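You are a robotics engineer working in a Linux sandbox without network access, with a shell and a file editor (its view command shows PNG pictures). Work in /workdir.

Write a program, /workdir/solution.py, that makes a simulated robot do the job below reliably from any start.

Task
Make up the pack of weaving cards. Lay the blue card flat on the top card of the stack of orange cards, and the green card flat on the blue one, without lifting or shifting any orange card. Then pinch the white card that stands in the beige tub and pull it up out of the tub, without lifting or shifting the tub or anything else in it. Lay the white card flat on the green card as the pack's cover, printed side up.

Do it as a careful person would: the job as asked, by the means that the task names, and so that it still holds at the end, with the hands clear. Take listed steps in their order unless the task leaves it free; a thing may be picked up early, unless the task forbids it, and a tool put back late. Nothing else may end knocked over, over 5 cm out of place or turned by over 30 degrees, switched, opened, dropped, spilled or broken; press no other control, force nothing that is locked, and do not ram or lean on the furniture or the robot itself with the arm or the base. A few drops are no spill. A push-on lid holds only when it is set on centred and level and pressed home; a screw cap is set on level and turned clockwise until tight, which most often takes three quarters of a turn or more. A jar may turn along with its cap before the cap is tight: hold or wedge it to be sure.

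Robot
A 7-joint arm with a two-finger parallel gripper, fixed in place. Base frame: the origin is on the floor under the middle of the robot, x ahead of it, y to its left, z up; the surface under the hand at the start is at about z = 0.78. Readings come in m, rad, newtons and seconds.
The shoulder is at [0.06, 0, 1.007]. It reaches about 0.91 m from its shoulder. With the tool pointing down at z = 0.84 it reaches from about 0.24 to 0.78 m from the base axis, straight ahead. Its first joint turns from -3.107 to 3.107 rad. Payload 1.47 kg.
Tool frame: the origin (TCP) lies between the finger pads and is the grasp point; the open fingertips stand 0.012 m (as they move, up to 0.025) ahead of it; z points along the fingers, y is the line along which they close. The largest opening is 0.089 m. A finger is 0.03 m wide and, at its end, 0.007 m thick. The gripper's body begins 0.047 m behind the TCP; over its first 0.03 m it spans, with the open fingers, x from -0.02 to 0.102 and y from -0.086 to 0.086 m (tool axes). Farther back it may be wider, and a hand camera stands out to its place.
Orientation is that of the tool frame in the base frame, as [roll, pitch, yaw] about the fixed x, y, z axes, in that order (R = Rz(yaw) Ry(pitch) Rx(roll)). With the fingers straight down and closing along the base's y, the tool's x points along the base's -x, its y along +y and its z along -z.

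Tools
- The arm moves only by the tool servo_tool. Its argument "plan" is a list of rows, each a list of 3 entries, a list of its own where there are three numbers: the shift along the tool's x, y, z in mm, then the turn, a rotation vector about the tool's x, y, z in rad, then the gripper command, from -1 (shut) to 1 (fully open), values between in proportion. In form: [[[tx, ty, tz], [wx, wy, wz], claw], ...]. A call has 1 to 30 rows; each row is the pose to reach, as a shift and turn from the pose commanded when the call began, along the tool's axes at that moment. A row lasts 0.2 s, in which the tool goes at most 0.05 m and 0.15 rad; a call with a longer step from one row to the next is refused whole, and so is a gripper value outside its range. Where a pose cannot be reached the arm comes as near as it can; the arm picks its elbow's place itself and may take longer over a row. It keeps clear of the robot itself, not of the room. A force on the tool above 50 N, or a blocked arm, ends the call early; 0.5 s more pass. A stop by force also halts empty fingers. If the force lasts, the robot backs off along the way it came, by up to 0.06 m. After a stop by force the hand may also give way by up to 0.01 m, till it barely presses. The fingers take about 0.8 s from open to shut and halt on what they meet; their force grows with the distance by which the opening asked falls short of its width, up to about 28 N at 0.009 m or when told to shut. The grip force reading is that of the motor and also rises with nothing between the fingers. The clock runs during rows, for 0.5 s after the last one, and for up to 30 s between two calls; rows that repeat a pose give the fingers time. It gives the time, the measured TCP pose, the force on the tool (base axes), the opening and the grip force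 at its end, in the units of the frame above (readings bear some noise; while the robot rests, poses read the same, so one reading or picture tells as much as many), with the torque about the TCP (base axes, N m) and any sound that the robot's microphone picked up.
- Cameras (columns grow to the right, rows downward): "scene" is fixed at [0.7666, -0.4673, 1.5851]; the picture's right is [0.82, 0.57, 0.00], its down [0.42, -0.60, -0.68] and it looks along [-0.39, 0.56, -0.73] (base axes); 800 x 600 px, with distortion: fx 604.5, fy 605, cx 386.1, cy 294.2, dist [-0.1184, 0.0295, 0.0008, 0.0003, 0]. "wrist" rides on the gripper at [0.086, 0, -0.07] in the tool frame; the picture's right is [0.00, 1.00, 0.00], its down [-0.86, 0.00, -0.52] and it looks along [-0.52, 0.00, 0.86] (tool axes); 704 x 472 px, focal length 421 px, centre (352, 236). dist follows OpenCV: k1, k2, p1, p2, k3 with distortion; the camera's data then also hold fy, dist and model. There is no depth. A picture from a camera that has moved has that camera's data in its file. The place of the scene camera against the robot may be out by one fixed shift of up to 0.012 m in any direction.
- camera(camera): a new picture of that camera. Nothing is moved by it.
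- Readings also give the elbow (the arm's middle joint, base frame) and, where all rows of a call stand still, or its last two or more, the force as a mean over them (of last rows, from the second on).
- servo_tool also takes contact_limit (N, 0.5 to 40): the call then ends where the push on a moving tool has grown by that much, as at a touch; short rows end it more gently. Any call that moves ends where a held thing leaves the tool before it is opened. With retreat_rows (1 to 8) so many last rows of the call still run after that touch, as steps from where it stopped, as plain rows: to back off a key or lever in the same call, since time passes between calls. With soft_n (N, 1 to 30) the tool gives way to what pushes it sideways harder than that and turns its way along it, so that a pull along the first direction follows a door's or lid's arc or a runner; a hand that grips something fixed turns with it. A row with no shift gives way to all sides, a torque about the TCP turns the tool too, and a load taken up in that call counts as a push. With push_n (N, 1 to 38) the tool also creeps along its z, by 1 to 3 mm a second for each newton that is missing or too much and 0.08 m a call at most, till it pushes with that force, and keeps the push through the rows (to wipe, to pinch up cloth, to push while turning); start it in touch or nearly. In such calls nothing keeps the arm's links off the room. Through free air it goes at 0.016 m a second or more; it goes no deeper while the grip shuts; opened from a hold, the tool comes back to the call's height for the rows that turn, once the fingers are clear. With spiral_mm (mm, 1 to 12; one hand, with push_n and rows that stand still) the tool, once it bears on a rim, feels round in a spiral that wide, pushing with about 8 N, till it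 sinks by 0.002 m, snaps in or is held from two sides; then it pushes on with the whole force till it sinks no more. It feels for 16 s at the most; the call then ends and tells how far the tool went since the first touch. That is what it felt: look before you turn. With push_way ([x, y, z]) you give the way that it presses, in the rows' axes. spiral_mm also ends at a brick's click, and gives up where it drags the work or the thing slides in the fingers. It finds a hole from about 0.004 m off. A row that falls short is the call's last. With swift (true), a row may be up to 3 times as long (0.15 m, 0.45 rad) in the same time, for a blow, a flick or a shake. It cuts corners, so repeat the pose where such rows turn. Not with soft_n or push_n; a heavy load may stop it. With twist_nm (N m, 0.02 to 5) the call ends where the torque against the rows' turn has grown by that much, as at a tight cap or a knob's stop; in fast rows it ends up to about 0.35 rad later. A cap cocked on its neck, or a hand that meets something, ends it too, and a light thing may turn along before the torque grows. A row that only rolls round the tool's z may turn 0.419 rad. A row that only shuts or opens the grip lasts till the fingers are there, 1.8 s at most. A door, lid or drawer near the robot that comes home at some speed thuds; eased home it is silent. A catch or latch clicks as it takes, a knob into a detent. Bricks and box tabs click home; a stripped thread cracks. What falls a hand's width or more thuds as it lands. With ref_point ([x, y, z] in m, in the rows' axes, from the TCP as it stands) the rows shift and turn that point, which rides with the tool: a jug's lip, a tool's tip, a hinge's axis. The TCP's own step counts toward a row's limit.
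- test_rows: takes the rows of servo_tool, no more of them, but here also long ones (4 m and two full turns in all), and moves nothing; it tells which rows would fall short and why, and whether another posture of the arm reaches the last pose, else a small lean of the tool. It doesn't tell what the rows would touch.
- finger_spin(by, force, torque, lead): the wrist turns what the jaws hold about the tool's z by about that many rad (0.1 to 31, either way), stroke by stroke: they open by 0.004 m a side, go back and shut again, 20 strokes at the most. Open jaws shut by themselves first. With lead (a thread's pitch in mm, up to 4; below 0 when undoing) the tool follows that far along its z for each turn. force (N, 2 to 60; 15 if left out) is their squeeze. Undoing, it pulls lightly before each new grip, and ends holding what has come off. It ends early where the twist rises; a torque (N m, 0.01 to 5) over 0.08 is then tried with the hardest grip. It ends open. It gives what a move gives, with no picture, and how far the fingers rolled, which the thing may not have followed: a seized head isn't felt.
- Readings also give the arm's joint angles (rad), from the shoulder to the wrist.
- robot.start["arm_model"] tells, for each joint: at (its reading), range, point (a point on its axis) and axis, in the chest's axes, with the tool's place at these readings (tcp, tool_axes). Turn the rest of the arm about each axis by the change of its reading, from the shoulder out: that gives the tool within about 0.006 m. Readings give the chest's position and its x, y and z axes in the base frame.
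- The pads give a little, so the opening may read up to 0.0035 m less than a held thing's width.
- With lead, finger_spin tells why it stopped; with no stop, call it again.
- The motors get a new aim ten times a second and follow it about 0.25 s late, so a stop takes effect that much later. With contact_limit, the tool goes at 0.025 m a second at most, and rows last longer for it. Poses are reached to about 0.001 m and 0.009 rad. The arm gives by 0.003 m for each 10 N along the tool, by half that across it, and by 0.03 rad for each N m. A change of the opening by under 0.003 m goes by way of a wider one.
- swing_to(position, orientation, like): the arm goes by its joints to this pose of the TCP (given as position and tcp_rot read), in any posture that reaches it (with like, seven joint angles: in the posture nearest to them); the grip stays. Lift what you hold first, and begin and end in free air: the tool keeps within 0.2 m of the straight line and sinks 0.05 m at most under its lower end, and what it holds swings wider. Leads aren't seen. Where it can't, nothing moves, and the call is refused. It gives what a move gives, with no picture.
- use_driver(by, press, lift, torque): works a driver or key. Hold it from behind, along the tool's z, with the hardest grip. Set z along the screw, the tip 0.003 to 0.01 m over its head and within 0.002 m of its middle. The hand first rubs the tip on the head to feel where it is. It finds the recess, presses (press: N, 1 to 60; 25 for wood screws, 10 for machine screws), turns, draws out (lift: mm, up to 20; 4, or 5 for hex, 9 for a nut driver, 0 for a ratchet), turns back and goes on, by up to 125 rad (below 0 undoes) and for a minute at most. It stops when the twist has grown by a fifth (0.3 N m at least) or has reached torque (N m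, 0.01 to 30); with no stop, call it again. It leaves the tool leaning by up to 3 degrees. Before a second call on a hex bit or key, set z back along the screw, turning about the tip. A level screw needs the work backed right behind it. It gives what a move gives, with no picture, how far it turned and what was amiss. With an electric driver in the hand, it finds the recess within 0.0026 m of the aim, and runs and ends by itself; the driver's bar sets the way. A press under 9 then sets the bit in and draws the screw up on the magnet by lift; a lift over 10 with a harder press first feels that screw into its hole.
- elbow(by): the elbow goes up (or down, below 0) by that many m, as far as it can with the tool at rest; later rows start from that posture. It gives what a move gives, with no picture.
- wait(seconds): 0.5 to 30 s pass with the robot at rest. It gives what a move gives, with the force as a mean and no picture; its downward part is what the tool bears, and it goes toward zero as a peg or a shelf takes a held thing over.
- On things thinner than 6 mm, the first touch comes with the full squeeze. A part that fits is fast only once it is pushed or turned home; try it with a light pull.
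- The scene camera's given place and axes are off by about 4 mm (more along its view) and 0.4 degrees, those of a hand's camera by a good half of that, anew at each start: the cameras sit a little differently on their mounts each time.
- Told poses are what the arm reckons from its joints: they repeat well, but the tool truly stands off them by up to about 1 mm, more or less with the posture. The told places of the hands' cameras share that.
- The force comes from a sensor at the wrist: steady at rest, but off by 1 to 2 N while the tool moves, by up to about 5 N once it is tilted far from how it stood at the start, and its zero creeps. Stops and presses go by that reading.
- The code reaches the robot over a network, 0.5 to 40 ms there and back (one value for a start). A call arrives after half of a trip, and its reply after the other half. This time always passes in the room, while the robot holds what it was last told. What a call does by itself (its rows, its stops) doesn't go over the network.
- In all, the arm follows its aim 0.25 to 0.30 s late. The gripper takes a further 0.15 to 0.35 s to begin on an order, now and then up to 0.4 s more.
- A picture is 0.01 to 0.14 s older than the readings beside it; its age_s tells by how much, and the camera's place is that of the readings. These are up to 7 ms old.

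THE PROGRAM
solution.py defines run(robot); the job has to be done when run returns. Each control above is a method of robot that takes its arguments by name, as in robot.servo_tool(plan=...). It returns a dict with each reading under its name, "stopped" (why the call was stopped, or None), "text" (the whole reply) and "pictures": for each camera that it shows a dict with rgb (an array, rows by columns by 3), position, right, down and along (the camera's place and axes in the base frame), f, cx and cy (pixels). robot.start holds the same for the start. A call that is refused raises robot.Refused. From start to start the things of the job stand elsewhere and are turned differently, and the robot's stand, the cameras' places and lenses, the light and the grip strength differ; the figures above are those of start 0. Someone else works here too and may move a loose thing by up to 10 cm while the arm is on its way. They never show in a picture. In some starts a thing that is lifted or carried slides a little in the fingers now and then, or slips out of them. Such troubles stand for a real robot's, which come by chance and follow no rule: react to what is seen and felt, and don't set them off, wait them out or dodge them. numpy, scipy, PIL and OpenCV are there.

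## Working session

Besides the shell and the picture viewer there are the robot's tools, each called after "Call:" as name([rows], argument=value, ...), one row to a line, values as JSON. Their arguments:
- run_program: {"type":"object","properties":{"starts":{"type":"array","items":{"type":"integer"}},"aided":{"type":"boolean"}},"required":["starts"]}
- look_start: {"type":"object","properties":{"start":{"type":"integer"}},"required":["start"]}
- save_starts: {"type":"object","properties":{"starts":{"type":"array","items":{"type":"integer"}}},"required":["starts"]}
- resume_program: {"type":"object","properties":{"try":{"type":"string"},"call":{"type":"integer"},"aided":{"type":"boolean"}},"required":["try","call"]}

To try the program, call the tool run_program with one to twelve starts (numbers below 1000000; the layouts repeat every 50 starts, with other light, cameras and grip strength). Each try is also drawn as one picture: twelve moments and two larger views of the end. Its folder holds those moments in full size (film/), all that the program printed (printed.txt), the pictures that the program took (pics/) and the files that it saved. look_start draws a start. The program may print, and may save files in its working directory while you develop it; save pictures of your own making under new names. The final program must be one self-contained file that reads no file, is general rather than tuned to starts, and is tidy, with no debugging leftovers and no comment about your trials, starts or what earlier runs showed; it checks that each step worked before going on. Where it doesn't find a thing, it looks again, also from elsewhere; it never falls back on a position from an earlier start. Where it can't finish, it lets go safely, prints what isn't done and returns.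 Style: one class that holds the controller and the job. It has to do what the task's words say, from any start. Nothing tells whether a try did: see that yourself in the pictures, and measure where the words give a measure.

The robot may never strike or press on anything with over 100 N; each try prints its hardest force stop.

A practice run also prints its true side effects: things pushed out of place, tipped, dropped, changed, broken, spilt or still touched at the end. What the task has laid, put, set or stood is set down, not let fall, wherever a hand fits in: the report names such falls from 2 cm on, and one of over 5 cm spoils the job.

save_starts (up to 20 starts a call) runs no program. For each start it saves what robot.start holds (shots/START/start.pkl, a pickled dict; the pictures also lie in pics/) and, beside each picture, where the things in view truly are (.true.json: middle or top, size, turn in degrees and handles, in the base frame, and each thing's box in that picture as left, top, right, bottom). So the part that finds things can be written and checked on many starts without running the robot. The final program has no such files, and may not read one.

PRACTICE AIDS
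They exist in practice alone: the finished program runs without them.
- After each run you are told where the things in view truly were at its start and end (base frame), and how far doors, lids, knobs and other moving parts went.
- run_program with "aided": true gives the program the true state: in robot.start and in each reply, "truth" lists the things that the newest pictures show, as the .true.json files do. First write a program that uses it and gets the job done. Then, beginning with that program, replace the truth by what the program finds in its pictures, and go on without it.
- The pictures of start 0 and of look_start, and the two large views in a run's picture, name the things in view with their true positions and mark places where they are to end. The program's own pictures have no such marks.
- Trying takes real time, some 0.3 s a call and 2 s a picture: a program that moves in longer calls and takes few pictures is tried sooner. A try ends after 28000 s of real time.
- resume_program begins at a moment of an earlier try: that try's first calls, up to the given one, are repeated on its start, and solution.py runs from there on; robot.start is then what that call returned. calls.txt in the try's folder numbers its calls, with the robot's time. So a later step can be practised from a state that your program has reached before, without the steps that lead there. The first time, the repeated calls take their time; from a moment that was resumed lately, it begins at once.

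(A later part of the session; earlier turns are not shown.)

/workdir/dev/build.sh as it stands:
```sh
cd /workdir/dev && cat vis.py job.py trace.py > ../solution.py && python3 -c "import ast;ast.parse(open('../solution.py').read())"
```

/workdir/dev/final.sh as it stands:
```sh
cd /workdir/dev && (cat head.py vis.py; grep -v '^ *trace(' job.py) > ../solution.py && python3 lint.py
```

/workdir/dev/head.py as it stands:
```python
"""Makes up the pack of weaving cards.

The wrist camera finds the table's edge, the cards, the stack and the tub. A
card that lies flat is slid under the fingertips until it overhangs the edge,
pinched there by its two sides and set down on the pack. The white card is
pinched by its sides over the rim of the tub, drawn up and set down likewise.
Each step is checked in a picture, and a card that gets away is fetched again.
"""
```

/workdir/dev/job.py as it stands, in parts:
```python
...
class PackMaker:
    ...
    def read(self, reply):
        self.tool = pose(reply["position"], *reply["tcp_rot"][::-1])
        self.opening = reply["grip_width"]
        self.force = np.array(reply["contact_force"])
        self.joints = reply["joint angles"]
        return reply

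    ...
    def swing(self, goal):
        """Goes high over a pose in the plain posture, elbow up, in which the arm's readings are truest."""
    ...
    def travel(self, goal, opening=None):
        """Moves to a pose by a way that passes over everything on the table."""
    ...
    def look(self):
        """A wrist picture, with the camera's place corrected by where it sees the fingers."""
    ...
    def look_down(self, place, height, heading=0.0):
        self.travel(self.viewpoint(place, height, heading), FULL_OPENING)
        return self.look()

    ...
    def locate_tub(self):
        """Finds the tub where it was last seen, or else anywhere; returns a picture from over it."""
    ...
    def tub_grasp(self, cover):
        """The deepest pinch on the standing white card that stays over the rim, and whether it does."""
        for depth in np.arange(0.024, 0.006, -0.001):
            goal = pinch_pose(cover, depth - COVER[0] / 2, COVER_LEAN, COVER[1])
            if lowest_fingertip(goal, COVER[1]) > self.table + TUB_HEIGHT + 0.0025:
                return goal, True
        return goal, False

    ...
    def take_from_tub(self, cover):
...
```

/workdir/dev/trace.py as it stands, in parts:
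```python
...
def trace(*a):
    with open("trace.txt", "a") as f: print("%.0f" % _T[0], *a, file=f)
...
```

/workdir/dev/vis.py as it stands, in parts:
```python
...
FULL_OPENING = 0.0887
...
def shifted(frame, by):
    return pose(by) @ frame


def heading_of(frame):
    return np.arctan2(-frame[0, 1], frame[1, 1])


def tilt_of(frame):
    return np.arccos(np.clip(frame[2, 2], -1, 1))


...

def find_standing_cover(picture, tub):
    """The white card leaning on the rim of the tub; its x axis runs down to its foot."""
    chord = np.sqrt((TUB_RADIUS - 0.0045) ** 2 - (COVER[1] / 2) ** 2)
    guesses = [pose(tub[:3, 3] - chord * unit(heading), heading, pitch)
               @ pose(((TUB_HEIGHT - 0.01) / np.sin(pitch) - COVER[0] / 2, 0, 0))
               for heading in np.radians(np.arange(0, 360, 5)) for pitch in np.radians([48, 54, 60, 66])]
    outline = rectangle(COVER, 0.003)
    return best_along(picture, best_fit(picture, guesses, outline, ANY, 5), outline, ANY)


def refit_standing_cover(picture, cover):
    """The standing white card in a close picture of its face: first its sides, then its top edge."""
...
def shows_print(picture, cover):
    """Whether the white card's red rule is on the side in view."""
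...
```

View /workdir/dev/m121.png

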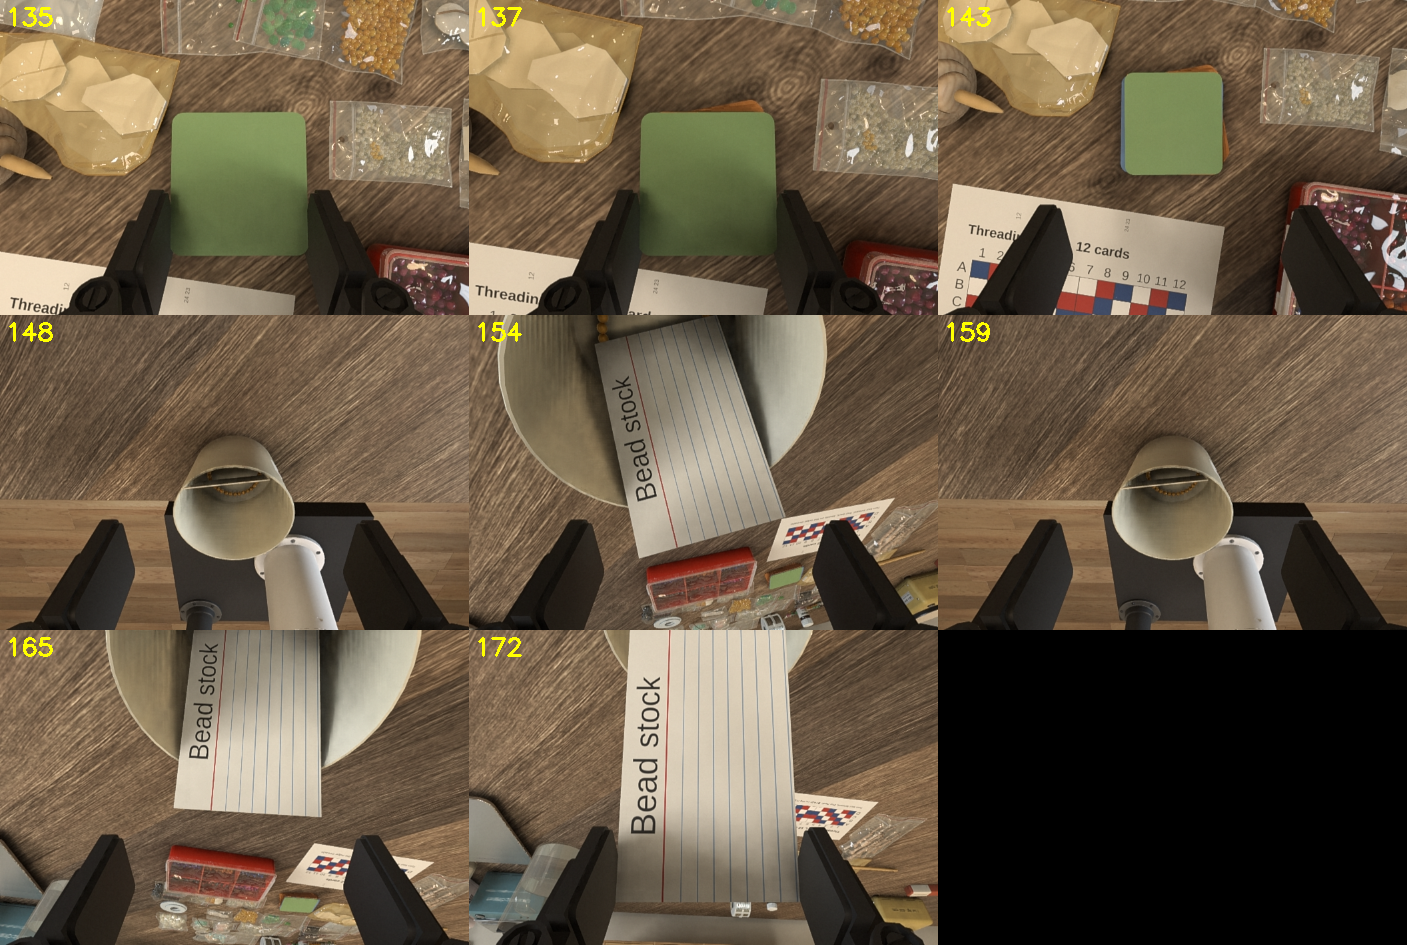

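```bash
cd /workdir/dev; cp job.py job_056.py; cp vis.py vis_056.py; sed -n 308,328p job.py; sed -n 498,524p job.py
```

```text
            if picture is not None:
                return picture
        raise Setback("it is nowhere to be seen")

    def locate_tub(self):
        """Finds the tub where it was last seen, or else anywhere; returns a picture from over it."""
        for spot in [None, self.tub[:2, 3], *VIEWPOINTS]:
            hint = self.tub if spot is None else best_of(
                find_tubs(self.look_down(spot, SURVEY_HEIGHT), self.table + TUB_HEIGHT), 0.4)
            for _ in range(2 if hint is not None else 0):
                picture = self.look_down(hint[:3, 3], 0.32)
                tub = best_of(find_tubs(picture, self.table + TUB_HEIGHT), 0.4)
                trace("tub", [round(float(q), 2) for _, q in find_tubs(picture, self.table + TUB_HEIGHT)])
                if tub is None:
                    break
                centred, self.tub, hint = apart(tub, hint) < 0.025, tub, tub
                if centred:
                    return picture
        raise Setback("the tub is nowhere to be seen")

    # ------------------------------------------- sliding a card to the edge
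            if lowest_fingertip(goal, COVER[1]) > self.table + TUB_HEIGHT + 0.0025:
                return goal, True
        return goal, False

    def hover_over_tub(self):
        """Brings the open fingers over the white card in the tub; returns that card, if it is there."""
        picture = self.locate_tub()
        cover, quality = find_standing_cover(picture, self.tub)
        trace("cover", cover[:3, 3], np.degrees([heading_of(cover), tilt_of(cover)]), "q %.2f" % quality, shows_print(picture, cover))
        if quality < 0.6:
            return None
        goal, _ = self.tub_grasp(cover)
        self.swing(goal)
        for _ in range(3):
            self.travel(shifted(goal, (0, 0, 0.045)), FULL_OPENING)
            picture = self.look()
            cover, quality = refit_standing_cover(picture, cover)
            trace("cover close", cover[:3, 3], "q %.2f" % quality, np.degrees(tilt_of(cover)), shows_print(picture, cover))
            if quality < 0.75 or not shows_print(picture, cover):
                return None
            aimed, (goal, _) = goal, self.tub_grasp(cover)
            if np.linalg.norm((goal - aimed)[:3, 3]) < 0.005:
                break
        return cover

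    def take_from_tub(self, cover):
        goal, over_rim = self.tub_grasp(cover)
```

```bash
cd /workdir/dev; python3 - <<'E'
s=open("job.py").read()
s=s.replace("def locate_tub(self):","def locate_tub(self, heading):")
s=s.replace("picture = self.look_down(hint[:3, 3], 0.32)\n","picture = self.look_down(hint[:3, 3], 0.32, heading)\n")
old=s[s.index("    def hover_over_tub(self):"):s.index("    def take_from_tub(self, cover):")]
new='''    def close_in(self, cover):
        """Brings the open fingers over the standing white card; returns that card, if it is seen from there."""
        goal, _ = self.tub_grasp(cover)
        self.swing(goal)
        for _ in range(3):
            self.travel(shifted(goal, (0, 0, 0.045)), FULL_OPENING)
            picture = self.look()
            cover, quality = refit_standing_cover(picture, cover)
            trace("cover close", cover[:3, 3], "q %.2f" % quality, np.degrees(tilt_of(cover)), shows_print(picture, cover))
            if quality < 0.75 or not shows_print(picture, cover):
                return None
            aimed, (goal, _) = goal, self.tub_grasp(cover)
            if np.linalg.norm((goal - aimed)[:3, 3]) < 0.005:
                break
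        return cover

    def hover_over_tub(self):
        """Looks into the tub from one side after another, and closes in on the white card if it is there."""
        for heading in (0.0, -np.pi / 2, np.pi / 2):
            picture = self.locate_tub(heading)
            cover, quality = find_standing_cover(picture, self.tub)
            trace("cover", cover[:3, 3], np.degrees([heading_of(cover), tilt_of(cover)]), "q %.2f" % quality, shows_print(picture, cover), "edge on", edge_on(picture, cover), self.joints)
            cover = self.close_in(cover) if quality > 0.6 and not edge_on(picture, cover) else None
            if cover is not None:
                return cover
        return None

'''
s=s.replace(old,new)
open("job.py","w").write(s)
v=open("vis.py").read()
v=v.replace('''def find_standing_cover(picture, tub):''','''def edge_on(picture, card):
    """Whether a card is seen too nearly edge-on for its place to be trusted."""
    sight = card[:3, 3] - picture["position"]
    return abs(sight @ card[:3, 2]) < 0.25 * np.linalg.norm(sight)


def find_standing_cover(picture, tub):''')
open("vis.py","w").write(v)
E
sh final.sh; sh build.sh; sed -n 118,126p ../runs/056_start121/calls.txt
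```

```text
1244 lines
118 157.7 s servo_tool
119 158.7 s servo_tool
120 158.7 s camera
121 160.3 s servo_tool
122 162.1 s swing_to
123 162.8 s servo_tool
124 162.8 s camera
125 164.6 s servo_tool
126 168.5 s swing_to
```

Call:
run_program(starts=[171])

```text
start 171: the program ran to its end; ended at 217 s after 160 calls; force stops 0; side effects: none; picture: runs/057_start171/film.png
truly, at the start (base frame, m): blue card blank middle [0.295, 0.463, 0.78], turned -8.0 degrees; weaving card middle [0.699, 0.271, 0.789], turned -83.0 degrees; green card blank middle [0.455, 0.21, 0.78], turned -120.0 degrees; pasteboard stock card middle [0.298, 0.104, 0.845], turned -173.0 degrees; waste tub middle [0.272, 0.101, 0.828], turned 97.0 degrees; bead box lid middle [0.621, 0.123, 0.805], turned to -0.0 degrees (shut 0.0, open 170.0); brass bead bangle middle [0.272, 0.101, 0.787], turned 97.0 degrees; red bead box middle [0.621, 0.12, 0.792], turned -91.0 degrees; threading chart middle [0.583, 0.32, 0.78], its own corners [[0.527, 0.41, 0.78], [0.521, 0.234, 0.78], [0.639, 0.23, 0.78], [0.645, 0.406, 0.78]], 100% lying open; black bead bag middle [0.73, 0.065, 0.786], turned -90.0 degrees; gold bugle bead bag middle [0.73, 0.116, 0.783], turned -90.0 degrees; clear seed bead bag middle [0.732, 0.182, 0.783], turned -90.0 degrees; weaving card middle [0.699, 0.272, 0.788], turned -83.0 degrees; weaving card middle [0.7, 0.271, 0.787], turned -84.0 degrees; weaving card middle [0.7, 0.271, 0.786], turned -83.0 degrees; weaving card middle [0.7, 0.27, 0.785], turned -84.0 degrees
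truly, at the end (base frame, m): pasteboard stock card middle [0.699, 0.271, 0.792], turned 6.0 degrees; waste tub middle [0.272, 0.101, 0.828], turned 97.0 degrees; brass bead bangle middle [0.272, 0.101, 0.787], turned 97.0 degrees; bead box lid middle [0.621, 0.123, 0.805], turned to -0.0 degrees (shut 0.0, open 170.0); red bead box middle [0.621, 0.12, 0.792], turned -91.0 degrees; threading chart middle [0.583, 0.32, 0.78], its own corners [[0.527, 0.41, 0.78], [0.521, 0.234, 0.78], [0.639, 0.23, 0.78], [0.645, 0.406, 0.78]], 100% lying open; black bead bag middle [0.73, 0.065, 0.786], turned -90.0 degrees; gold bugle bead bag middle [0.73, 0.116, 0.783], turned -90.0 degrees; clear seed bead bag middle [0.732, 0.182, 0.783], turned -90.0 degrees
truly, parts that move: bead box lid turns from 0 (shut) to 170 (open) degrees: -0 at the start, -0 to -0 on the way, -0 at the end; bead scale tare button slides from 0 (shut) to 2 (open) mm: -0 at the start, -0 to -0 on the way, -0 at the end
The pack is made up: blue, green and the white cover.
```

```bash
cd /workdir; grep -E "tub|cover|STOP|REFUSED|PRINT|white" runs/057_start171/trace.txt | cut -c1-260; python3 - <<'E'
import glob,cv2,numpy as np
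fs=sorted(glob.glob("/workdir/runs/057_start171/pics/*wrist.png"))[-9:-5]
ims=[cv2.putText(cv2.resize(cv2.imread(f),(469,315)),f[-13:-10],(5,25),0,0.8,(0,255,255),2) for f in fs]
cv2.imwrite("/workdir/dev/m171.png",np.vstack([np.hstack(ims[i:i+2]) for i in (0,2)]))
E
```

```text
19 edge [0.221 0.1   0.78 ] tub [0.269 0.101 0.875] pack [0.699 0.272 0.791] 6.715380758482446
161 tub [0.7, 0.01, 0.01, 0.02, 0.01, 0.01]
161 cover [0.292 0.109 0.841] [-172.084   57.168] q 1.00 False edge on True [0.288, -0.494, 0.01, 2.318, 0.005, 1.325, 0.298]
167 tub [0.79, 0.02, 0.01, 0.01]
167 cover [0.299 0.105 0.847] [-172.409   60.047] q 1.00 True edge on False [0.005, -0.637, 0.74, 2.403, -0.037, 1.553, 2.15]
177 cover close [0.298 0.105 0.846] q 1.00 59.895845045493495 True
209 laid white [(array([0.838, 0.416, 0.   ]), 0, 1.0)]
213 PRINT The pack is made up: blue, green and the white cover.
```

View /workdir/dev/m171.png

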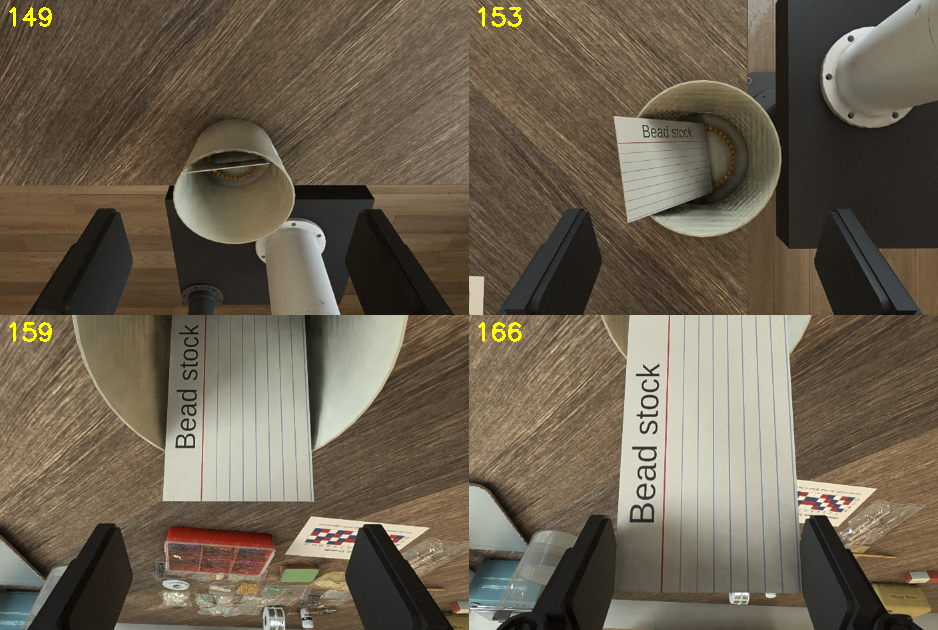

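```bash
cd /workdir; sh dev/final.sh; grep -c trace solution.py
```

```text
1244 lines
0
```

Call:
run_program(starts=[129,130,131,132,133,134,135,136,137,138,169,167])

```text
start 129: the program ran to its end; ended at 204 s after 149 calls; force stops 0; side effects: none; picture: runs/058_start129/film.png
truly, at the start (base frame, m): blue card blank middle [0.517, 0.26, 0.78], turned 29.0 degrees; weaving card middle [0.749, 0.321, 0.789], turned -83.0 degrees; green card blank middle [0.372, 0.205, 0.78], turned 170.0 degrees; pasteboard stock card middle [0.455, -0.062, 0.845], turned -74.0 degrees; waste tub middle [0.462, -0.088, 0.828], turned -165.0 degrees; bead box lid middle [0.671, 0.173, 0.805], turned to -0.0 degrees (shut 0.0, open 170.0); red bead box middle [0.671, 0.17, 0.792], turned -91.0 degrees; threading chart middle [0.633, 0.37, 0.78], its own corners [[0.577, 0.46, 0.78], [0.571, 0.284, 0.78], [0.689, 0.28, 0.78], [0.695, 0.456, 0.78]], 100% lying open; weaving card middle [0.749, 0.322, 0.788], turned -83.0 degrees; weaving card middle [0.75, 0.32, 0.785], turned -84.0 degrees; weaving card middle [0.751, 0.32, 0.784], turned -83.0 degrees
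truly, at the end (base frame, m): pasteboard stock card middle [0.75, 0.321, 0.792], turned 6.0 degrees; waste tub middle [0.462, -0.088, 0.828], turned -164.0 degrees; threading chart middle [0.633, 0.37, 0.78], its own corners [[0.577, 0.46, 0.78], [0.571, 0.284, 0.78], [0.689, 0.28, 0.78], [0.695, 0.456, 0.78]], 100% lying open; bead box lid middle [0.671, 0.173, 0.805], turned to -0.0 degrees (shut 0.0, open 170.0); clear seed bead bag middle [0.782, 0.232, 0.783], turned -90.0 degrees; drop spindle middle [0.77, 0.529, 0.796], turned -13.0 degrees; red bead box middle [0.671, 0.17, 0.792], turned -91.0 degrees; old shell piece bag middle [0.786, 0.423, 0.786], turned -90.0 degrees; green bead bag middle [0.855, 0.329, 0.786], turned -90.0 degrees; amber bead bag middle [0.858, 0.276, 0.786], turned -90.0 degrees; gold bugle bead bag middle [0.78, 0.166, 0.783], turned -90.0 degrees; lace bobbin bag middle [0.679, 0.517, 0.789], turned -90.0 degrees; shell disc bag middle [0.871, 0.194, 0.784], turned -90.0 degrees; bag of spare bags middle [0.859, 0.459, 0.782], turned -90.0 degrees; dark seed bead bag middle [0.89, 0.424, 0.783], turned -90.0 degrees; old card packet middle [0.794, 0.516, 0.782], turned -90.0 degrees
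truly, parts that move: bead box lid turns from 0 (shut) to 170 (open) degrees: -0 at the start, -0 to -0 on the way, -0 at the end; bead scale tare button slides from 0 (shut) to 2 (open) mm: -0 at the start, -0 to -0 on the way, -0 at the end
The pack is made up: blue, green and the white cover.

start 130: the program ran to its end; ended at 195 s after 143 calls; force stops 0; side effects: none; picture: runs/058_start130/film.png
truly, at the start (base frame, m): blue card blank middle [0.482, 0.446, 0.78], turned 10.0 degrees; weaving card middle [0.749, 0.271, 0.789], turned -83.0 degrees; green card blank middle [0.441, 0.213, 0.78], turned 177.0 degrees; pasteboard stock card middle [0.375, -0.102, 0.845], turned 4.0 degrees; waste tub middle [0.402, -0.1, 0.828], turned -86.0 degrees
truly, at the end (base frame, m): pasteboard stock card middle [0.748, 0.271, 0.792], turned 7.0 degrees; waste tub middle [0.402, -0.1, 0.828], turned -86.0 degrees; weaving card middle [0.753, 0.269, 0.78], turned -73.0 degrees; threading chart middle [0.633, 0.32, 0.78], its own corners [[0.577, 0.41, 0.78], [0.571, 0.234, 0.78], [0.689, 0.23, 0.78], [0.695, 0.406, 0.78]], 100% lying open; bead box lid middle [0.671, 0.123, 0.805], turned to -0.0 degrees (shut 0.0, open 170.0); clear seed bead bag middle [0.782, 0.182, 0.783], turned -90.0 degrees; red bead box middle [0.671, 0.12, 0.792], turned -91.0 degrees; drop spindle middle [0.77, 0.479, 0.796], turned -13.0 degrees; old shell piece bag middle [0.786, 0.373, 0.786], turned -90.0 degrees; green bead bag middle [0.855, 0.279, 0.786], turned -90.0 degrees; amber bead bag middle [0.858, 0.226, 0.786], turned -90.0 degrees; gold bugle bead bag middle [0.78, 0.116, 0.783], turned -90.0 degrees; lace bobbin bag middle [0.679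, 0.467, 0.789], turned -90.0 degrees; shell disc bag middle [0.871, 0.144, 0.784], turned -90.0 degrees; bag of spare bags middle [0.859, 0.409, 0.782], turned -90.0 degrees; dark seed bead bag middle [0.89, 0.374, 0.783], turned -90.0 degrees
truly, parts that move: bead scale tare button slides from 0 (shut) to 2 (open) mm: -0 at the start, -0 to -0 on the way, -0 at the end; bead box lid turns from 0 (shut) to 170 (open) degrees: -0 at the start, -0 to -0 on the way, -0 at the end
The pack is made up: blue, green and the white cover.

start 131: the program ran to its end; ended at 263 s after 190 calls; force stops 0; side effects: none; picture: runs/058_start131/film.png
truly, at the start (base frame, m): blue card blank middle [0.503, 0.382, 0.78], turned 128.0 degrees; weaving card middle [0.799, 0.221, 0.789], turned -83.0 degrees; green card blank middle [0.349, -0.034, 0.78], turned -6.0 degrees; pasteboard stock card middle [0.603, -0.031, 0.845], turned -177.0 degrees; waste tub middle [0.576, -0.032, 0.828], turned 93.0 degrees
truly, at the end (base frame, m): pasteboard stock card middle [0.798, 0.222, 0.792], turned 7.0 degrees; waste tub middle [0.576, -0.032, 0.828], turned 93.0 degrees; weaving card middle [0.801, 0.22, 0.784], turned -82.0 degrees; weaving card middle [0.802, 0.22, 0.783], turned -79.0 degrees; weaving card middle [0.803, 0.219, 0.781], turned -77.0 degrees; threading chart middle [0.683, 0.27, 0.78], its own corners [[0.627, 0.36, 0.78], [0.621, 0.184, 0.78], [0.739, 0.18, 0.78], [0.745, 0.356, 0.78]], 100% lying open; bead box lid middle [0.721, 0.073, 0.805], turned to -0.0 degrees (shut 0.0, open 170.0); clear seed bead bag middle [0.832, 0.132, 0.783], turned -90.0 degrees; drop spindle middle [0.82, 0.429, 0.796], turned -13.0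 degrees; red bead box middle [0.721, 0.07, 0.792], turned -91.0 degrees; old shell piece bag middle [0.836, 0.323, 0.786], turned -90.0 degrees; green bead bag middle [0.905, 0.229, 0.786], turned -90.0 degrees; amber bead bag middle [0.908, 0.176, 0.786], turned -90.0 degrees; gold bugle bead bag middle [0.83, 0.066, 0.783], turned -90.0 degrees; lace bobbin bag middle [0.729, 0.417, 0.789], turned -90.0 degrees; shell disc bag middle [0.921, 0.094, 0.784], turned -90.0 degrees
truly, parts that move: bead box lid turns from 0 (shut) to 170 (open) degrees: -0 at the start, -0 to -0 on the way, -0 at the end
The pack is made up: blue, green and the white cover.

start 132: the program ran to its end; ended at 188 s after 135 calls; force stops 0; side effects: none; picture: runs/058_start132/film.png
truly, at the start (base frame, m): blue card blank middle [0.36, 0.485, 0.78], turned -135.0 degrees; weaving card middle [0.749, 0.271, 0.789], turned -83.0 degrees; green card blank middle [0.431, 0.36, 0.78], turned -58.0 degrees; pasteboard stock card middle [0.449, 0.11, 0.845], turned -165.0 degrees; waste tub middle [0.423, 0.103, 0.828], turned 105.0 degrees; brass bead bangle middle [0.423, 0.103, 0.787], turned 105.0 degrees; threading chart middle [0.633, 0.32, 0.78], its own corners [[0.577, 0.41, 0.78], [0.571, 0.234, 0.78], [0.689, 0.23, 0.78], [0.695, 0.406, 0.78]], 100% lying open; bead box lid middle [0.671, 0.123, 0.805], turned to -0.0 degrees (shut 0.0, open 170.0); red bead box middle [0.671, 0.12, 0.792], turned -91.0 degrees; weaving card middle [0.749, 0.271, 0.789], turned -83.0 degrees; weaving card middle [0.749, 0.272, 0.788], turned -83.0 degrees; weaving card middle [0.75, 0.271, 0.787], turned -84.0 degrees; weaving card middle [0.75, 0.271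, 0.786], turned -83.0 degrees; weaving card middle [0.75, 0.27, 0.785], turned -84.0 degrees; weaving card middle [0.751, 0.27, 0.784], turned -83.0 degrees; weaving card middle [0.751, 0.27, 0.784], turned -83.0 degrees
truly, at the end (base frame, m): pasteboard stock card middle [0.749, 0.27, 0.792], turned 6.0 degrees; waste tub middle [0.423, 0.103, 0.828], turned 105.0 degrees; threading chart middle [0.633, 0.32, 0.78], its own corners [[0.577, 0.41, 0.78], [0.571, 0.234, 0.78], [0.689, 0.23, 0.78], [0.695, 0.406, 0.78]], 100% lying open; bead box lid middle [0.671, 0.123, 0.805], turned to -0.0 degrees (shut 0.0, open 170.0); clear seed bead bag middle [0.782, 0.182, 0.783], turned -90.0 degrees; red bead box middle [0.671, 0.12, 0.792], turned -91.0 degrees; drop spindle middle [0.77, 0.479, 0.796], turned -13.0 degrees; old shell piece bag middle [0.786, 0.373, 0.786], turned -90.0 degrees; green bead bag middle [0.855, 0.279, 0.786], turned -90.0 degrees; amber bead bag middle [0.858, 0.226, 0.786], turned -90.0 degrees; gold bugle bead bag middle [0.78, 0.116, 0.783], turned -90.0 degrees; lace bobbin bag middle [0.679, 0.467, 0.789], turned -90.0 degrees; shell disc bag middle [0.871, 0.144, 0.784], turned -90.0 degrees; bag of spare bags middle [0.859, 0.409, 0.782], turned -90.0 degrees; dark seed bead bag middle [0.89, 0.374, 0.783], turned -90.0 degrees; old card packet middle [0.794, 0.466, 0.782], turned -90.0 degrees
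truly, parts that move: bead box lid turns from 0 (shut) to 170 (open) degrees: -0 at the start, -0 to -0 on the way, -0 at the end; bead scale tare button slides from 0 (shut) to 2 (open) mm: -0 at the start, -0 to -0 on the way, -0 at the end
The pack is made up: blue, green and the white cover.

start 133: the program ran to its end; ended at 192 s after 142 calls; force stops 0; side effects: none; picture: runs/058_start133/film.png
truly, at the start (base frame, m): blue card blank middle [0.367, 0.365, 0.78], turned -49.0 degrees; weaving card middle [0.749, 0.271, 0.789], turned -83.0 degrees; green card blank middle [0.378, 0.182, 0.78], turned 106.0 degrees; pasteboard stock card middle [0.44, -0.11, 0.845], turned -44.0 degrees; waste tub middle [0.459, -0.128, 0.828], turned -134.0 degrees; brass bead bangle middle [0.459, -0.128, 0.787], turned -134.0 degrees; bead box lid middle [0.671, 0.123, 0.805], turned to -0.0 degrees (shut 0.0, open 170.0); red bead box middle [0.671, 0.12, 0.792], turned -91.0 degrees
truly, at the end (base frame, m): pasteboard stock card middle [0.749, 0.27, 0.792], turned 6.0 degrees; waste tub middle [0.459, -0.128, 0.828], turned -134.0 degrees; threading chart middle [0.633, 0.32, 0.78], its own corners [[0.577, 0.41, 0.78], [0.571, 0.234, 0.78], [0.689, 0.23, 0.78], [0.695, 0.406, 0.78]], 100% lying open; bead box lid middle [0.671, 0.123, 0.805], turned to -0.0 degrees (shut 0.0, open 170.0); clear seed bead bag middle [0.782, 0.182, 0.783], turned -90.0 degrees; red bead box middle [0.671, 0.12, 0.792], turned -91.0 degrees; drop spindle middle [0.77, 0.479, 0.796], turned -13.0 degrees; old shell piece bag middle [0.786, 0.373, 0.786], turned -90.0 degrees; green bead bag middle [0.855, 0.279, 0.786], turned -90.0 degrees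; amber bead bag middle [0.858, 0.226, 0.786], turned -90.0 degrees; gold bugle bead bag middle [0.78, 0.116, 0.783], turned -90.0 degrees; lace bobbin bag middle [0.679, 0.467, 0.789], turned -90.0 degrees; shell disc bag middle [0.871, 0.144, 0.784], turned -90.0 degrees; bag of spare bags middle [0.859, 0.409, 0.782], turned -90.0 degrees; dark seed bead bag middle [0.89, 0.374, 0.783], turned -90.0 degrees; old card packet middle [0.794, 0.466, 0.782], turned -90.0 degrees
truly, parts that move: bead box lid turns from 0 (shut) to 170 (open) degrees: -0 at the start, -0 to -0 on the way, -0 at the end; bead scale tare button slides from 0 (shut) to 2 (open) mm: -0 at the start, -0 to -0 on the way, -0 at the end
The pack is made up: blue, green and the white cover.

start 134: the program ran to its end; ended at 301 s after 225 calls; force stops 0; side effects: none; picture: runs/058_start134/film.png
truly, at the start (base frame, m): blue card blank middle [0.366, 0.399, 0.78], turned 125.0 degrees; weaving card middle [0.699, 0.321, 0.789], turned -83.0 degrees; green card blank middle [0.497, 0.382, 0.781], turned 36.0 degrees; pasteboard stock card middle [0.349, 0.094, 0.845], turned 146.0 degrees; waste tub middle [0.327, 0.109, 0.828], turned 55.0 degrees; brass bead bangle middle [0.327, 0.109, 0.787], turned 55.0 degrees; bead scale tare button middle [0.604, -0.275, 0.799], slid to -0.0 (shut 0.0, open 0.002); bead box lid middle [0.621, 0.173, 0.805], turned to -0.0 degrees (shut 0.0, open 170.0); red bead box middle [0.621, 0.17, 0.792], turned -91.0 degrees; measuring jug middle [0.76, -0.078, 0.852], turned 180.0 degrees; bead dish middle [0.45, -0.37, 0.796], turned -90.0 degrees
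truly, at the end (base frame, m): pasteboard stock card middle [0.699, 0.321, 0.792], turned 7.0 degrees; waste tub middle [0.327, 0.109, 0.828], turned 55.0 degrees; threading chart middle [0.579, 0.37, 0.78], its own corners [[0.522, 0.46, 0.78], [0.518, 0.284, 0.78], [0.636, 0.281, 0.78], [0.64, 0.457, 0.78]], 100% lying open; bead box lid middle [0.621, 0.173, 0.805], turned to -0.0 degrees (shut 0.0, open 170.0); clear seed bead bag middle [0.732, 0.232, 0.783], turned -90.0 degrees; red bead box middle [0.621, 0.17, 0.792], turned -91.0 degrees; drop spindle middle [0.72, 0.529, 0.796], turned -13.0 degrees; old shell piece bag middle [0.736, 0.423, 0.786], turned -90.0 degrees; green bead bag middle [0.805, 0.329, 0.786], turned -90.0 degrees; amber bead bag middle [0.808, 0.276, 0.786], turned -90.0 degrees; gold bugle bead bag middle [0.73, 0.166, 0.783], turned -90.0 degrees; lace bobbin bag middle [0.629, 0.517, 0.789], turned -90.0 degrees; shell disc bag middle [0.821, 0.194, 0.784], turned -90.0 degrees; bag of spare bags middle [0.809, 0.459, 0.782], turned -90.0 degrees; dark seed bead bag middle [0.84, 0.424, 0.783], turned -90.0 degrees; old card packet middle [0.744, 0.516, 0.782], turned -90.0 degrees
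truly, parts that move: bead scale tare button slides from 0 (shut) to 2 (open) mm: -0 at the start, -0 to -0 on the way, -0 at the end; bead box lid turns from 0 (shut) to 170 (open) degrees: -0 at the start, -0 to -0 on the way, -0 at the end; sealer time dial turns from 0 (shut) to 120 (open) degrees: 0 at the start, 0 to 0 on the way, 0 at the end; cleaner start key slides from 0 (shut) to 2 (open) mm: -0 at the start, -0 to -0 on the way, -0 at the end
The blue card: it is nowhere to be seen.
The pack is made up: blue, green and the white cover.

start 135: the program ran to its end; ended at 212 s after 149 calls; force stops 0; side effects: none; picture: runs/058_start135/film.png
truly, at the start (base frame, m): blue card blank middle [0.537, 0.439, 0.78], turned 175.0 degrees; weaving card middle [0.799, 0.271, 0.789], turned -83.0 degrees; green card blank middle [0.508, 0.231, 0.78], turned 137.0 degrees; pasteboard stock card middle [0.387, 0.032, 0.845], turned 59.0 degrees; waste tub middle [0.401, 0.055, 0.828], turned -31.0 degrees; brass bead bangle middle [0.401, 0.055, 0.787], turned -31.0 degrees; bead scale tare button middle [0.704, -0.325, 0.799], slid to -0.0 (shut 0.0, open 0.002); bead dish middle [0.55, -0.42, 0.796], turned -90.0 degrees; blue bead jar lid middle [0.4, -0.46, 0.837], turned -90.0 degrees; blue bead jar middle [0.4, -0.46, 0.81], turned -90.0 degrees; bead box lid middle [0.721, 0.123, 0.805], turned to -0.0 degrees (shut 0.0, open 170.0); bead scale middle [0.79, -0.27, 0.789], turned -90.0 degrees; red bead box middle [0.721, 0.12, 0.792], turned -91.0 degrees; measuring jug middle [0.86, -0.128, 0.852], turned 180.0 degrees
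truly, at the end (base frame, m): pasteboard stock card middle [0.798, 0.271, 0.792], turned 7.0 degrees; waste tub middle [0.401, 0.055, 0.828], turned -31.0 degrees; threading chart middle [0.683, 0.32, 0.78], its own corners [[0.627, 0.41, 0.78], [0.621, 0.234, 0.78], [0.739, 0.23, 0.78], [0.745, 0.406, 0.78]], 100% lying open; bead box lid middle [0.721, 0.123, 0.805], turned to -0.0 degrees (shut 0.0, open 170.0); clear seed bead bag middle [0.832, 0.182, 0.783], turned -90.0 degrees; red bead box middle [0.721, 0.12, 0.792], turned -91.0 degrees; drop spindle middle [0.82, 0.479, 0.796], turned -13.0 degrees; old shell piece bag middle [0.836, 0.373, 0.786], turned -90.0 degrees; green bead bag middle [0.905, 0.279, 0.786], turned -90.0 degrees; amber bead bag middle [0.908, 0.226, 0.786], turned -90.0 degrees; gold bugle bead bag middle [0.83, 0.116, 0.783], turned -90.0 degrees; lace bobbin bag middle [0.729, 0.467, 0.789], turned -90.0 degrees; shell disc bag middle [0.921, 0.144, 0.784], turned -90.0 degrees; bag of spare bags middle [0.909, 0.409, 0.782], turned -90.0 degrees; dark seed bead bag middle [0.94, 0.374, 0.783], turned -90.0 degrees; old card packet middle [0.844, 0.466, 0.782], turned -90.0 degrees
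truly, parts that move: bead scale tare button slides from 0 (shut) to 2 (open) mm: -0 at the start, -0 to -0 on the way, -0 at the end; bead box lid turns from 0 (shut) to 170 (open) degrees: -0 at the start, -0 to -0 on the way, -0 at the end
The pack is made up: blue, green and the white cover.

start 136: the program ran to its end; ended at 197 s after 142 calls; force stops 0; side effects: none; picture: runs/058_start136/film.png
truly, at the start (base frame, m): blue card blank middle [0.449, 0.45, 0.78], turned 130.0 degrees; weaving card middle [0.699, 0.271, 0.789], turned -83.0 degrees; green card blank middle [0.32, 0.39, 0.78], turned -180.0 degrees; pasteboard stock card middle [0.441, 0.146, 0.845], turned 166.0 degrees; waste tub middle [0.415, 0.152, 0.828], turned 76.0 degrees; brass bead bangle middle [0.415, 0.152, 0.787], turned 76.0 degrees; bead box lid middle [0.621, 0.123, 0.805], turned to -0.0 degrees (shut 0.0, open 170.0); red bead box middle [0.621, 0.12, 0.792], turned -91.0 degrees
truly, at the end (base frame, m): pasteboard stock card middle [0.699, 0.271, 0.792], turned 7.0 degrees; waste tub middle [0.415, 0.152, 0.828], turned 76.0 degrees; weaving card middle [0.702, 0.27, 0.783], turned -80.0 degrees; weaving card middle [0.703, 0.269, 0.781], turned -77.0 degrees; weaving card middle [0.703, 0.269, 0.78], turned -73.0 degrees; threading chart middle [0.583, 0.32, 0.78], its own corners [[0.527, 0.41, 0.78], [0.521, 0.234, 0.78], [0.639, 0.23, 0.78], [0.645, 0.406, 0.78]], 100% lying open; bead box lid middle [0.621, 0.123, 0.805], turned to -0.0 degrees (shut 0.0, open 170.0); clear seed bead bag middle [0.732, 0.182, 0.783], turned -90.0 degrees; drop spindle middle [0.72, 0.479, 0.796], turned -13.0 degrees; red bead box middle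 [0.621, 0.12, 0.792], turned -91.0 degrees; old shell piece bag middle [0.736, 0.373, 0.786], turned -90.0 degrees; green bead bag middle [0.805, 0.279, 0.786], turned -90.0 degrees; amber bead bag middle [0.808, 0.226, 0.786], turned -90.0 degrees; gold bugle bead bag middle [0.73, 0.116, 0.783], turned -90.0 degrees; lace bobbin bag middle [0.629, 0.467, 0.789], turned -90.0 degrees; shell disc bag middle [0.821, 0.144, 0.784], turned -90.0 degrees
truly, parts that move: bead box lid turns from 0 (shut) to 170 (open) degrees: -0 at the start, -0 to -0 on the way, -0 at the end; bead scale tare button slides from 0 (shut) to 2 (open) mm: -0 at the start, -0 to -0 on the way, -0 at the end
The pack is made up: blue, green and the white cover.

start 137: the program ran to its end; ended at 243 s after 166 calls; force stops 0; side effects: none; picture: runs/058_start137/film.png
truly, at the start (base frame, m): blue card blank middle [0.493, 0.427, 0.78], turned -140.0 degrees; weaving card middle [0.749, 0.271, 0.789], turned -83.0 degrees; green card blank middle [0.295, -0.013, 0.78], turned -5.0 degrees; pasteboard stock card middle [0.497, -0.116, 0.845], turned -2.0 degrees; waste tub middle [0.524, -0.117, 0.828], turned -92.0 degrees; threading chart middle [0.633, 0.32, 0.78], its own corners [[0.577, 0.41, 0.78], [0.571, 0.234, 0.78], [0.689, 0.23, 0.78], [0.695, 0.406, 0.78]], 100% lying open; bead box lid middle [0.671, 0.123, 0.805], turned to -0.0 degrees (shut 0.0, open 170.0); red bead box middle [0.671, 0.12, 0.792], turned -91.0 degrees; weaving card middle [0.749, 0.272, 0.788], turned -83.0 degrees; weaving card middle [0.751, 0.27, 0.784], turned -83.0 degrees; weaving card middle [0.752, 0.27, 0.783], turned -80.0 degrees; weaving card middle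 [0.753, 0.269, 0.781], turned -77.0 degrees; lace bobbin bag middle [0.679, 0.467, 0.789], turned -90.0 degrees
truly, at the end (base frame, m): pasteboard stock card middle [0.749, 0.27, 0.792], turned 7.0 degrees; waste tub middle [0.524, -0.117, 0.828], turned -92.0 degrees; threading chart middle [0.633, 0.32, 0.78], its own corners [[0.577, 0.41, 0.78], [0.571, 0.234, 0.78], [0.689, 0.23, 0.78], [0.695, 0.406, 0.78]], 100% lying open; bead box lid middle [0.671, 0.123, 0.805], turned to -0.0 degrees (shut 0.0, open 170.0); clear seed bead bag middle [0.782, 0.182, 0.783], turned -90.0 degrees; red bead box middle [0.671, 0.12, 0.792], turned -91.0 degrees; drop spindle middle [0.77, 0.479, 0.796], turned -13.0 degrees; old shell piece bag middle [0.786, 0.373, 0.786], turned -90.0 degrees; green bead bag middle [0.855, 0.279, 0.786], turned -90.0 degrees; amber bead bag middle [0.858, 0.226, 0.786], turned -90.0 degrees; gold bugle bead bag middle [0.78, 0.116, 0.783], turned -90.0 degrees; lace bobbin bag middle [0.679, 0.467, 0.789], turned -90.0 degrees; shell disc bag middle [0.871, 0.144, 0.784], turned -90.0 degrees; bag of spare bags middle [0.859, 0.409, 0.782], turned -90.0 degrees; dark seed bead bag middle [0.89, 0.374, 0.783], turned -90.0 degrees; old card packet middle [0.794, 0.466, 0.782], turned -90.0 degrees
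truly, parts that move: bead box lid turns from 0 (shut) to 170 (open) degrees: -0 at the start, -0 to -0 on the way, -0 at the end; bead scale tare button slides from 0 (shut) to 2 (open) mm: -0 at the start, -0 to -0 on the way, -0 at the end
The pack is made up: blue, green and the white cover.

start 138: the program ran to its end; ended at 370 s after 289 calls; force stops 0; side effects: none; picture: runs/058_start138/film.png
truly, at the start (base frame, m): blue card blank middle [0.413, 0.233, 0.78], turned -63.0 degrees; weaving card middle [0.699, 0.271, 0.789], turned -83.0 degrees; green card blank middle [0.296, 0.273, 0.78], turned -89.0 degrees; pasteboard stock card middle [0.307, 0.054, 0.838], turned 34.0 degrees; waste tub middle [0.317, 0.061, 0.828], turned -54.0 degrees; bead scale tare button middle [0.604, -0.325, 0.799], slid to -0.0 (shut 0.0, open 0.002); brass bead bangle middle [0.317, 0.061, 0.787], turned -54.0 degrees; bead dish middle [0.45, -0.42, 0.796], turned -90.0 degrees; bead scale middle [0.69, -0.27, 0.789], turned -90.0 degrees; measuring jug middle [0.76, -0.128, 0.852], turned 180.0 degrees; blue bead jar lid middle [0.3, -0.46, 0.837], turned -90.0 degrees; bead box lid middle [0.621, 0.123, 0.805], turned to -0.0 degrees (shut 0.0, open 170.0); red bead box middle [0.621, 0.12, 0.792], turned -91.0 degrees; blue bead jar middle [0.3, -0.46, 0.81], turned -90.0 degrees; resin pendant mould middle [0.59, -0.46, 0.785], turned -82.0 degrees; black bead bag middle [0.73, 0.065, 0.786], turned -90.0 degrees
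truly, at the end (base frame, m): pasteboard stock card middle [0.699, 0.271, 0.792], turned 7.0 degrees; waste tub middle [0.317, 0.061, 0.828], turned -54.0 degrees; threading chart middle [0.583, 0.32, 0.78], its own corners [[0.527, 0.41, 0.78], [0.521, 0.234, 0.78], [0.639, 0.23, 0.78], [0.645, 0.406, 0.78]], 100% lying open; bead box lid middle [0.621, 0.123, 0.805], turned to -0.0 degrees (shut 0.0, open 170.0); clear seed bead bag middle [0.732, 0.182, 0.783], turned -90.0 degrees; red bead box middle [0.621, 0.12, 0.792], turned -91.0 degrees; drop spindle middle [0.72, 0.479, 0.796], turned -13.0 degrees; old shell piece bag middle [0.736, 0.373, 0.786], turned -90.0 degrees; green bead bag middle [0.805, 0.279, 0.786], turned -90.0 degrees; amber bead bag middle [0.808, 0.226, 0.786], turned -90.0 degrees; gold bugle bead bag middle [0.73, 0.116, 0.783], turned -90.0 degrees; lace bobbin bag middle [0.629, 0.467, 0.789], turned -90.0 degrees; shell disc bag middle [0.821, 0.144, 0.784], turned -90.0 degrees; bag of spare bags middle [0.809, 0.409, 0.782], turned -90.0 degrees; dark seed bead bag middle [0.84, 0.374, 0.783], turned -90.0 degrees; old card packet middle [0.744, 0.466, 0.782], turned -90.0 degrees
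truly, parts that move: bead scale tare button slides from 0 (shut) to 2 (open) mm: -0 at the start, -0 to -0 on the way, -0 at the end; bead box lid turns from 0 (shut) to 170 (open) degrees: -0 at the start, -0 to -0 on the way, -0 at the end
The blue card: the card does not come to the edge.
The pack is made up: blue, green and the white cover.

start 169: the program ran to its end; ended at 353 s after 240 calls; force stops 0; side effects: none; picture: runs/058_start169/film.png
truly, at the start (base frame, m): blue card blank middle [0.276, 0.362, 0.78], turned -29.0 degrees; weaving card middle [0.699, 0.221, 0.789], turned -83.0 degrees; green card blank middle [0.356, 0.012, 0.78], turned -59.0 degrees; pasteboard stock card middle [0.302, -0.14, 0.845], turned 150.0 degrees; waste tub middle [0.279, -0.126, 0.828], turned 60.0 degrees; bead box lid middle [0.621, 0.073, 0.805], turned to -0.0 degrees (shut 0.0, open 170.0); red bead box middle [0.621, 0.07, 0.792], turned -91.0 degrees; threading chart middle [0.583, 0.27, 0.78], its own corners [[0.527, 0.36, 0.78], [0.521, 0.184, 0.78], [0.639, 0.18, 0.78], [0.645, 0.356, 0.78]], 100% lying open; black bead bag middle [0.73, 0.015, 0.786], turned -90.0 degrees
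truly, at the end (base frame, m): pasteboard stock card middle [0.698, 0.221, 0.792], turned 6.0 degrees; waste tub middle [0.279, -0.126, 0.828], turned 60.0 degrees; threading chart middle [0.583, 0.27, 0.78], its own corners [[0.527, 0.36, 0.78], [0.521, 0.184, 0.78], [0.639, 0.18, 0.78], [0.645, 0.356, 0.78]], 100% lying open; bead box lid middle [0.621, 0.073, 0.805], turned to -0.0 degrees (shut 0.0, open 170.0); clear seed bead bag middle [0.732, 0.132, 0.783], turned -90.0 degrees; drop spindle middle [0.72, 0.429, 0.796], turned -13.0 degrees; red bead box middle [0.621, 0.07, 0.792], turned -91.0 degrees; old shell piece bag middle [0.736, 0.323, 0.786], turned -90.0 degrees; green bead bag middle [0.805, 0.229, 0.786], turned -90.0 degrees; amber bead bag middle [0.808, 0.176, 0.786], turned -90.0 degrees; gold bugle bead bag middle [0.73, 0.066, 0.783], turned -90.0 degrees; lace bobbin bag middle [0.629, 0.417, 0.789], turned -90.0 degrees; shell disc bag middle [0.821, 0.094, 0.784], turned -90.0 degrees; bag of spare bags middle [0.809, 0.359, 0.782], turned -90.0 degrees; dark seed bead bag middle [0.84, 0.324, 0.783], turned -90.0 degrees; old card packet middle [0.744, 0.416, 0.782], turned -90.0 degrees
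truly, parts that move: bead box lid turns from 0 (shut) to 170 (open) degrees: -0 at the start, -0 to -0 on the way, -0 at the end; bead scale tare button slides from 0 (shut) to 2 (open) mm: -0 at the start, -0 to -0 on the way, -0 at the end
The white card: it is not in the fingers.
The pack is made up: blue, green and the white cover.

start 167: the program ran to its end; ended at 220 s after 158 calls; force stops 0; side effects: none; picture: runs/058_start167/film.png
truly, at the start (base frame, m): blue card blank middle [0.527, 0.185, 0.78], turned 131.0 degrees; weaving card middle [0.749, 0.221, 0.789], turned -83.0 degrees; green card blank middle [0.315, 0.126, 0.78], turned -150.0 degrees; pasteboard stock card middle [0.356, -0.057, 0.845], turned -165.0 degrees; waste tub middle [0.33, -0.064, 0.828], turned 105.0 degrees
truly, at the end (base frame, m): pasteboard stock card middle [0.748, 0.221, 0.792], turned 7.0 degrees; waste tub middle [0.33, -0.064, 0.828], turned 105.0 degrees; weaving card middle [0.752, 0.22, 0.783], turned -80.0 degrees; weaving card middle [0.753, 0.219, 0.781], turned -77.0 degrees; weaving card middle [0.753, 0.219, 0.78], turned -73.0 degrees; threading chart middle [0.633, 0.27, 0.78], its own corners [[0.577, 0.36, 0.78], [0.571, 0.184, 0.78], [0.689, 0.18, 0.78], [0.695, 0.356, 0.78]], 100% lying open; bead box lid middle [0.671, 0.073, 0.805], turned to -0.0 degrees (shut 0.0, open 170.0); clear seed bead bag middle [0.782, 0.132, 0.783], turned -90.0 degrees; drop spindle middle [0.77, 0.429, 0.796], turned -13.0 degrees; red bead box middle [0.671, 0.07, 0.792], turned -91.0 degrees; old shell piece bag middle [0.786, 0.323, 0.786], turned -90.0 degrees; green bead bag middle [0.855, 0.229, 0.786], turned -90.0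 degrees; amber bead bag middle [0.858, 0.176, 0.786], turned -90.0 degrees; gold bugle bead bag middle [0.78, 0.066, 0.783], turned -90.0 degrees; lace bobbin bag middle [0.679, 0.417, 0.789], turned -90.0 degrees; shell disc bag middle [0.871, 0.094, 0.784], turned -90.0 degrees
truly, parts that move: bead box lid turns from 0 (shut) to 170 (open) degrees: -0 at the start, -0 to -0 on the way, -0 at the end
The pack is made up: blue, green and the white cover.
```

```bash
cd /workdir; cat > dev/mont.py <<'E'
import glob,cv2,numpy as np,sys
d,a,b,out=sys.argv[1],int(sys.argv[2]),int(sys.argv[3]),sys.argv[4]
cols=int(sys.argv[5]) if len(sys.argv)>5 else 4
fs=sorted(glob.glob(f"/workdir/runs/{d}/pics/*wrist.png"))[a:b]
w=1408//cols; h=w*472//704
ims=[cv2.putText(cv2.resize(cv2.imread(f),(w,h),interpolation=cv2.INTER_AREA),f"{a+i}:"+f[-13:-10],(5,20),0,0.6,(0,255,255),2) for i,f in enumerate(fs)]
while len(ims)%cols: ims.append(np.zeros_like(ims[0]))
cv2.imwrite(out,np.vstack([np.hstack(ims[i:i+cols]) for i in range(0,len(ims),cols)]))
E
python3 dev/mont.py 058_start134 1 25 dev/m134.png; python3 dev/mont.py 058_start138 5 35 dev/m138.png 5
```

```text
(no output)
```

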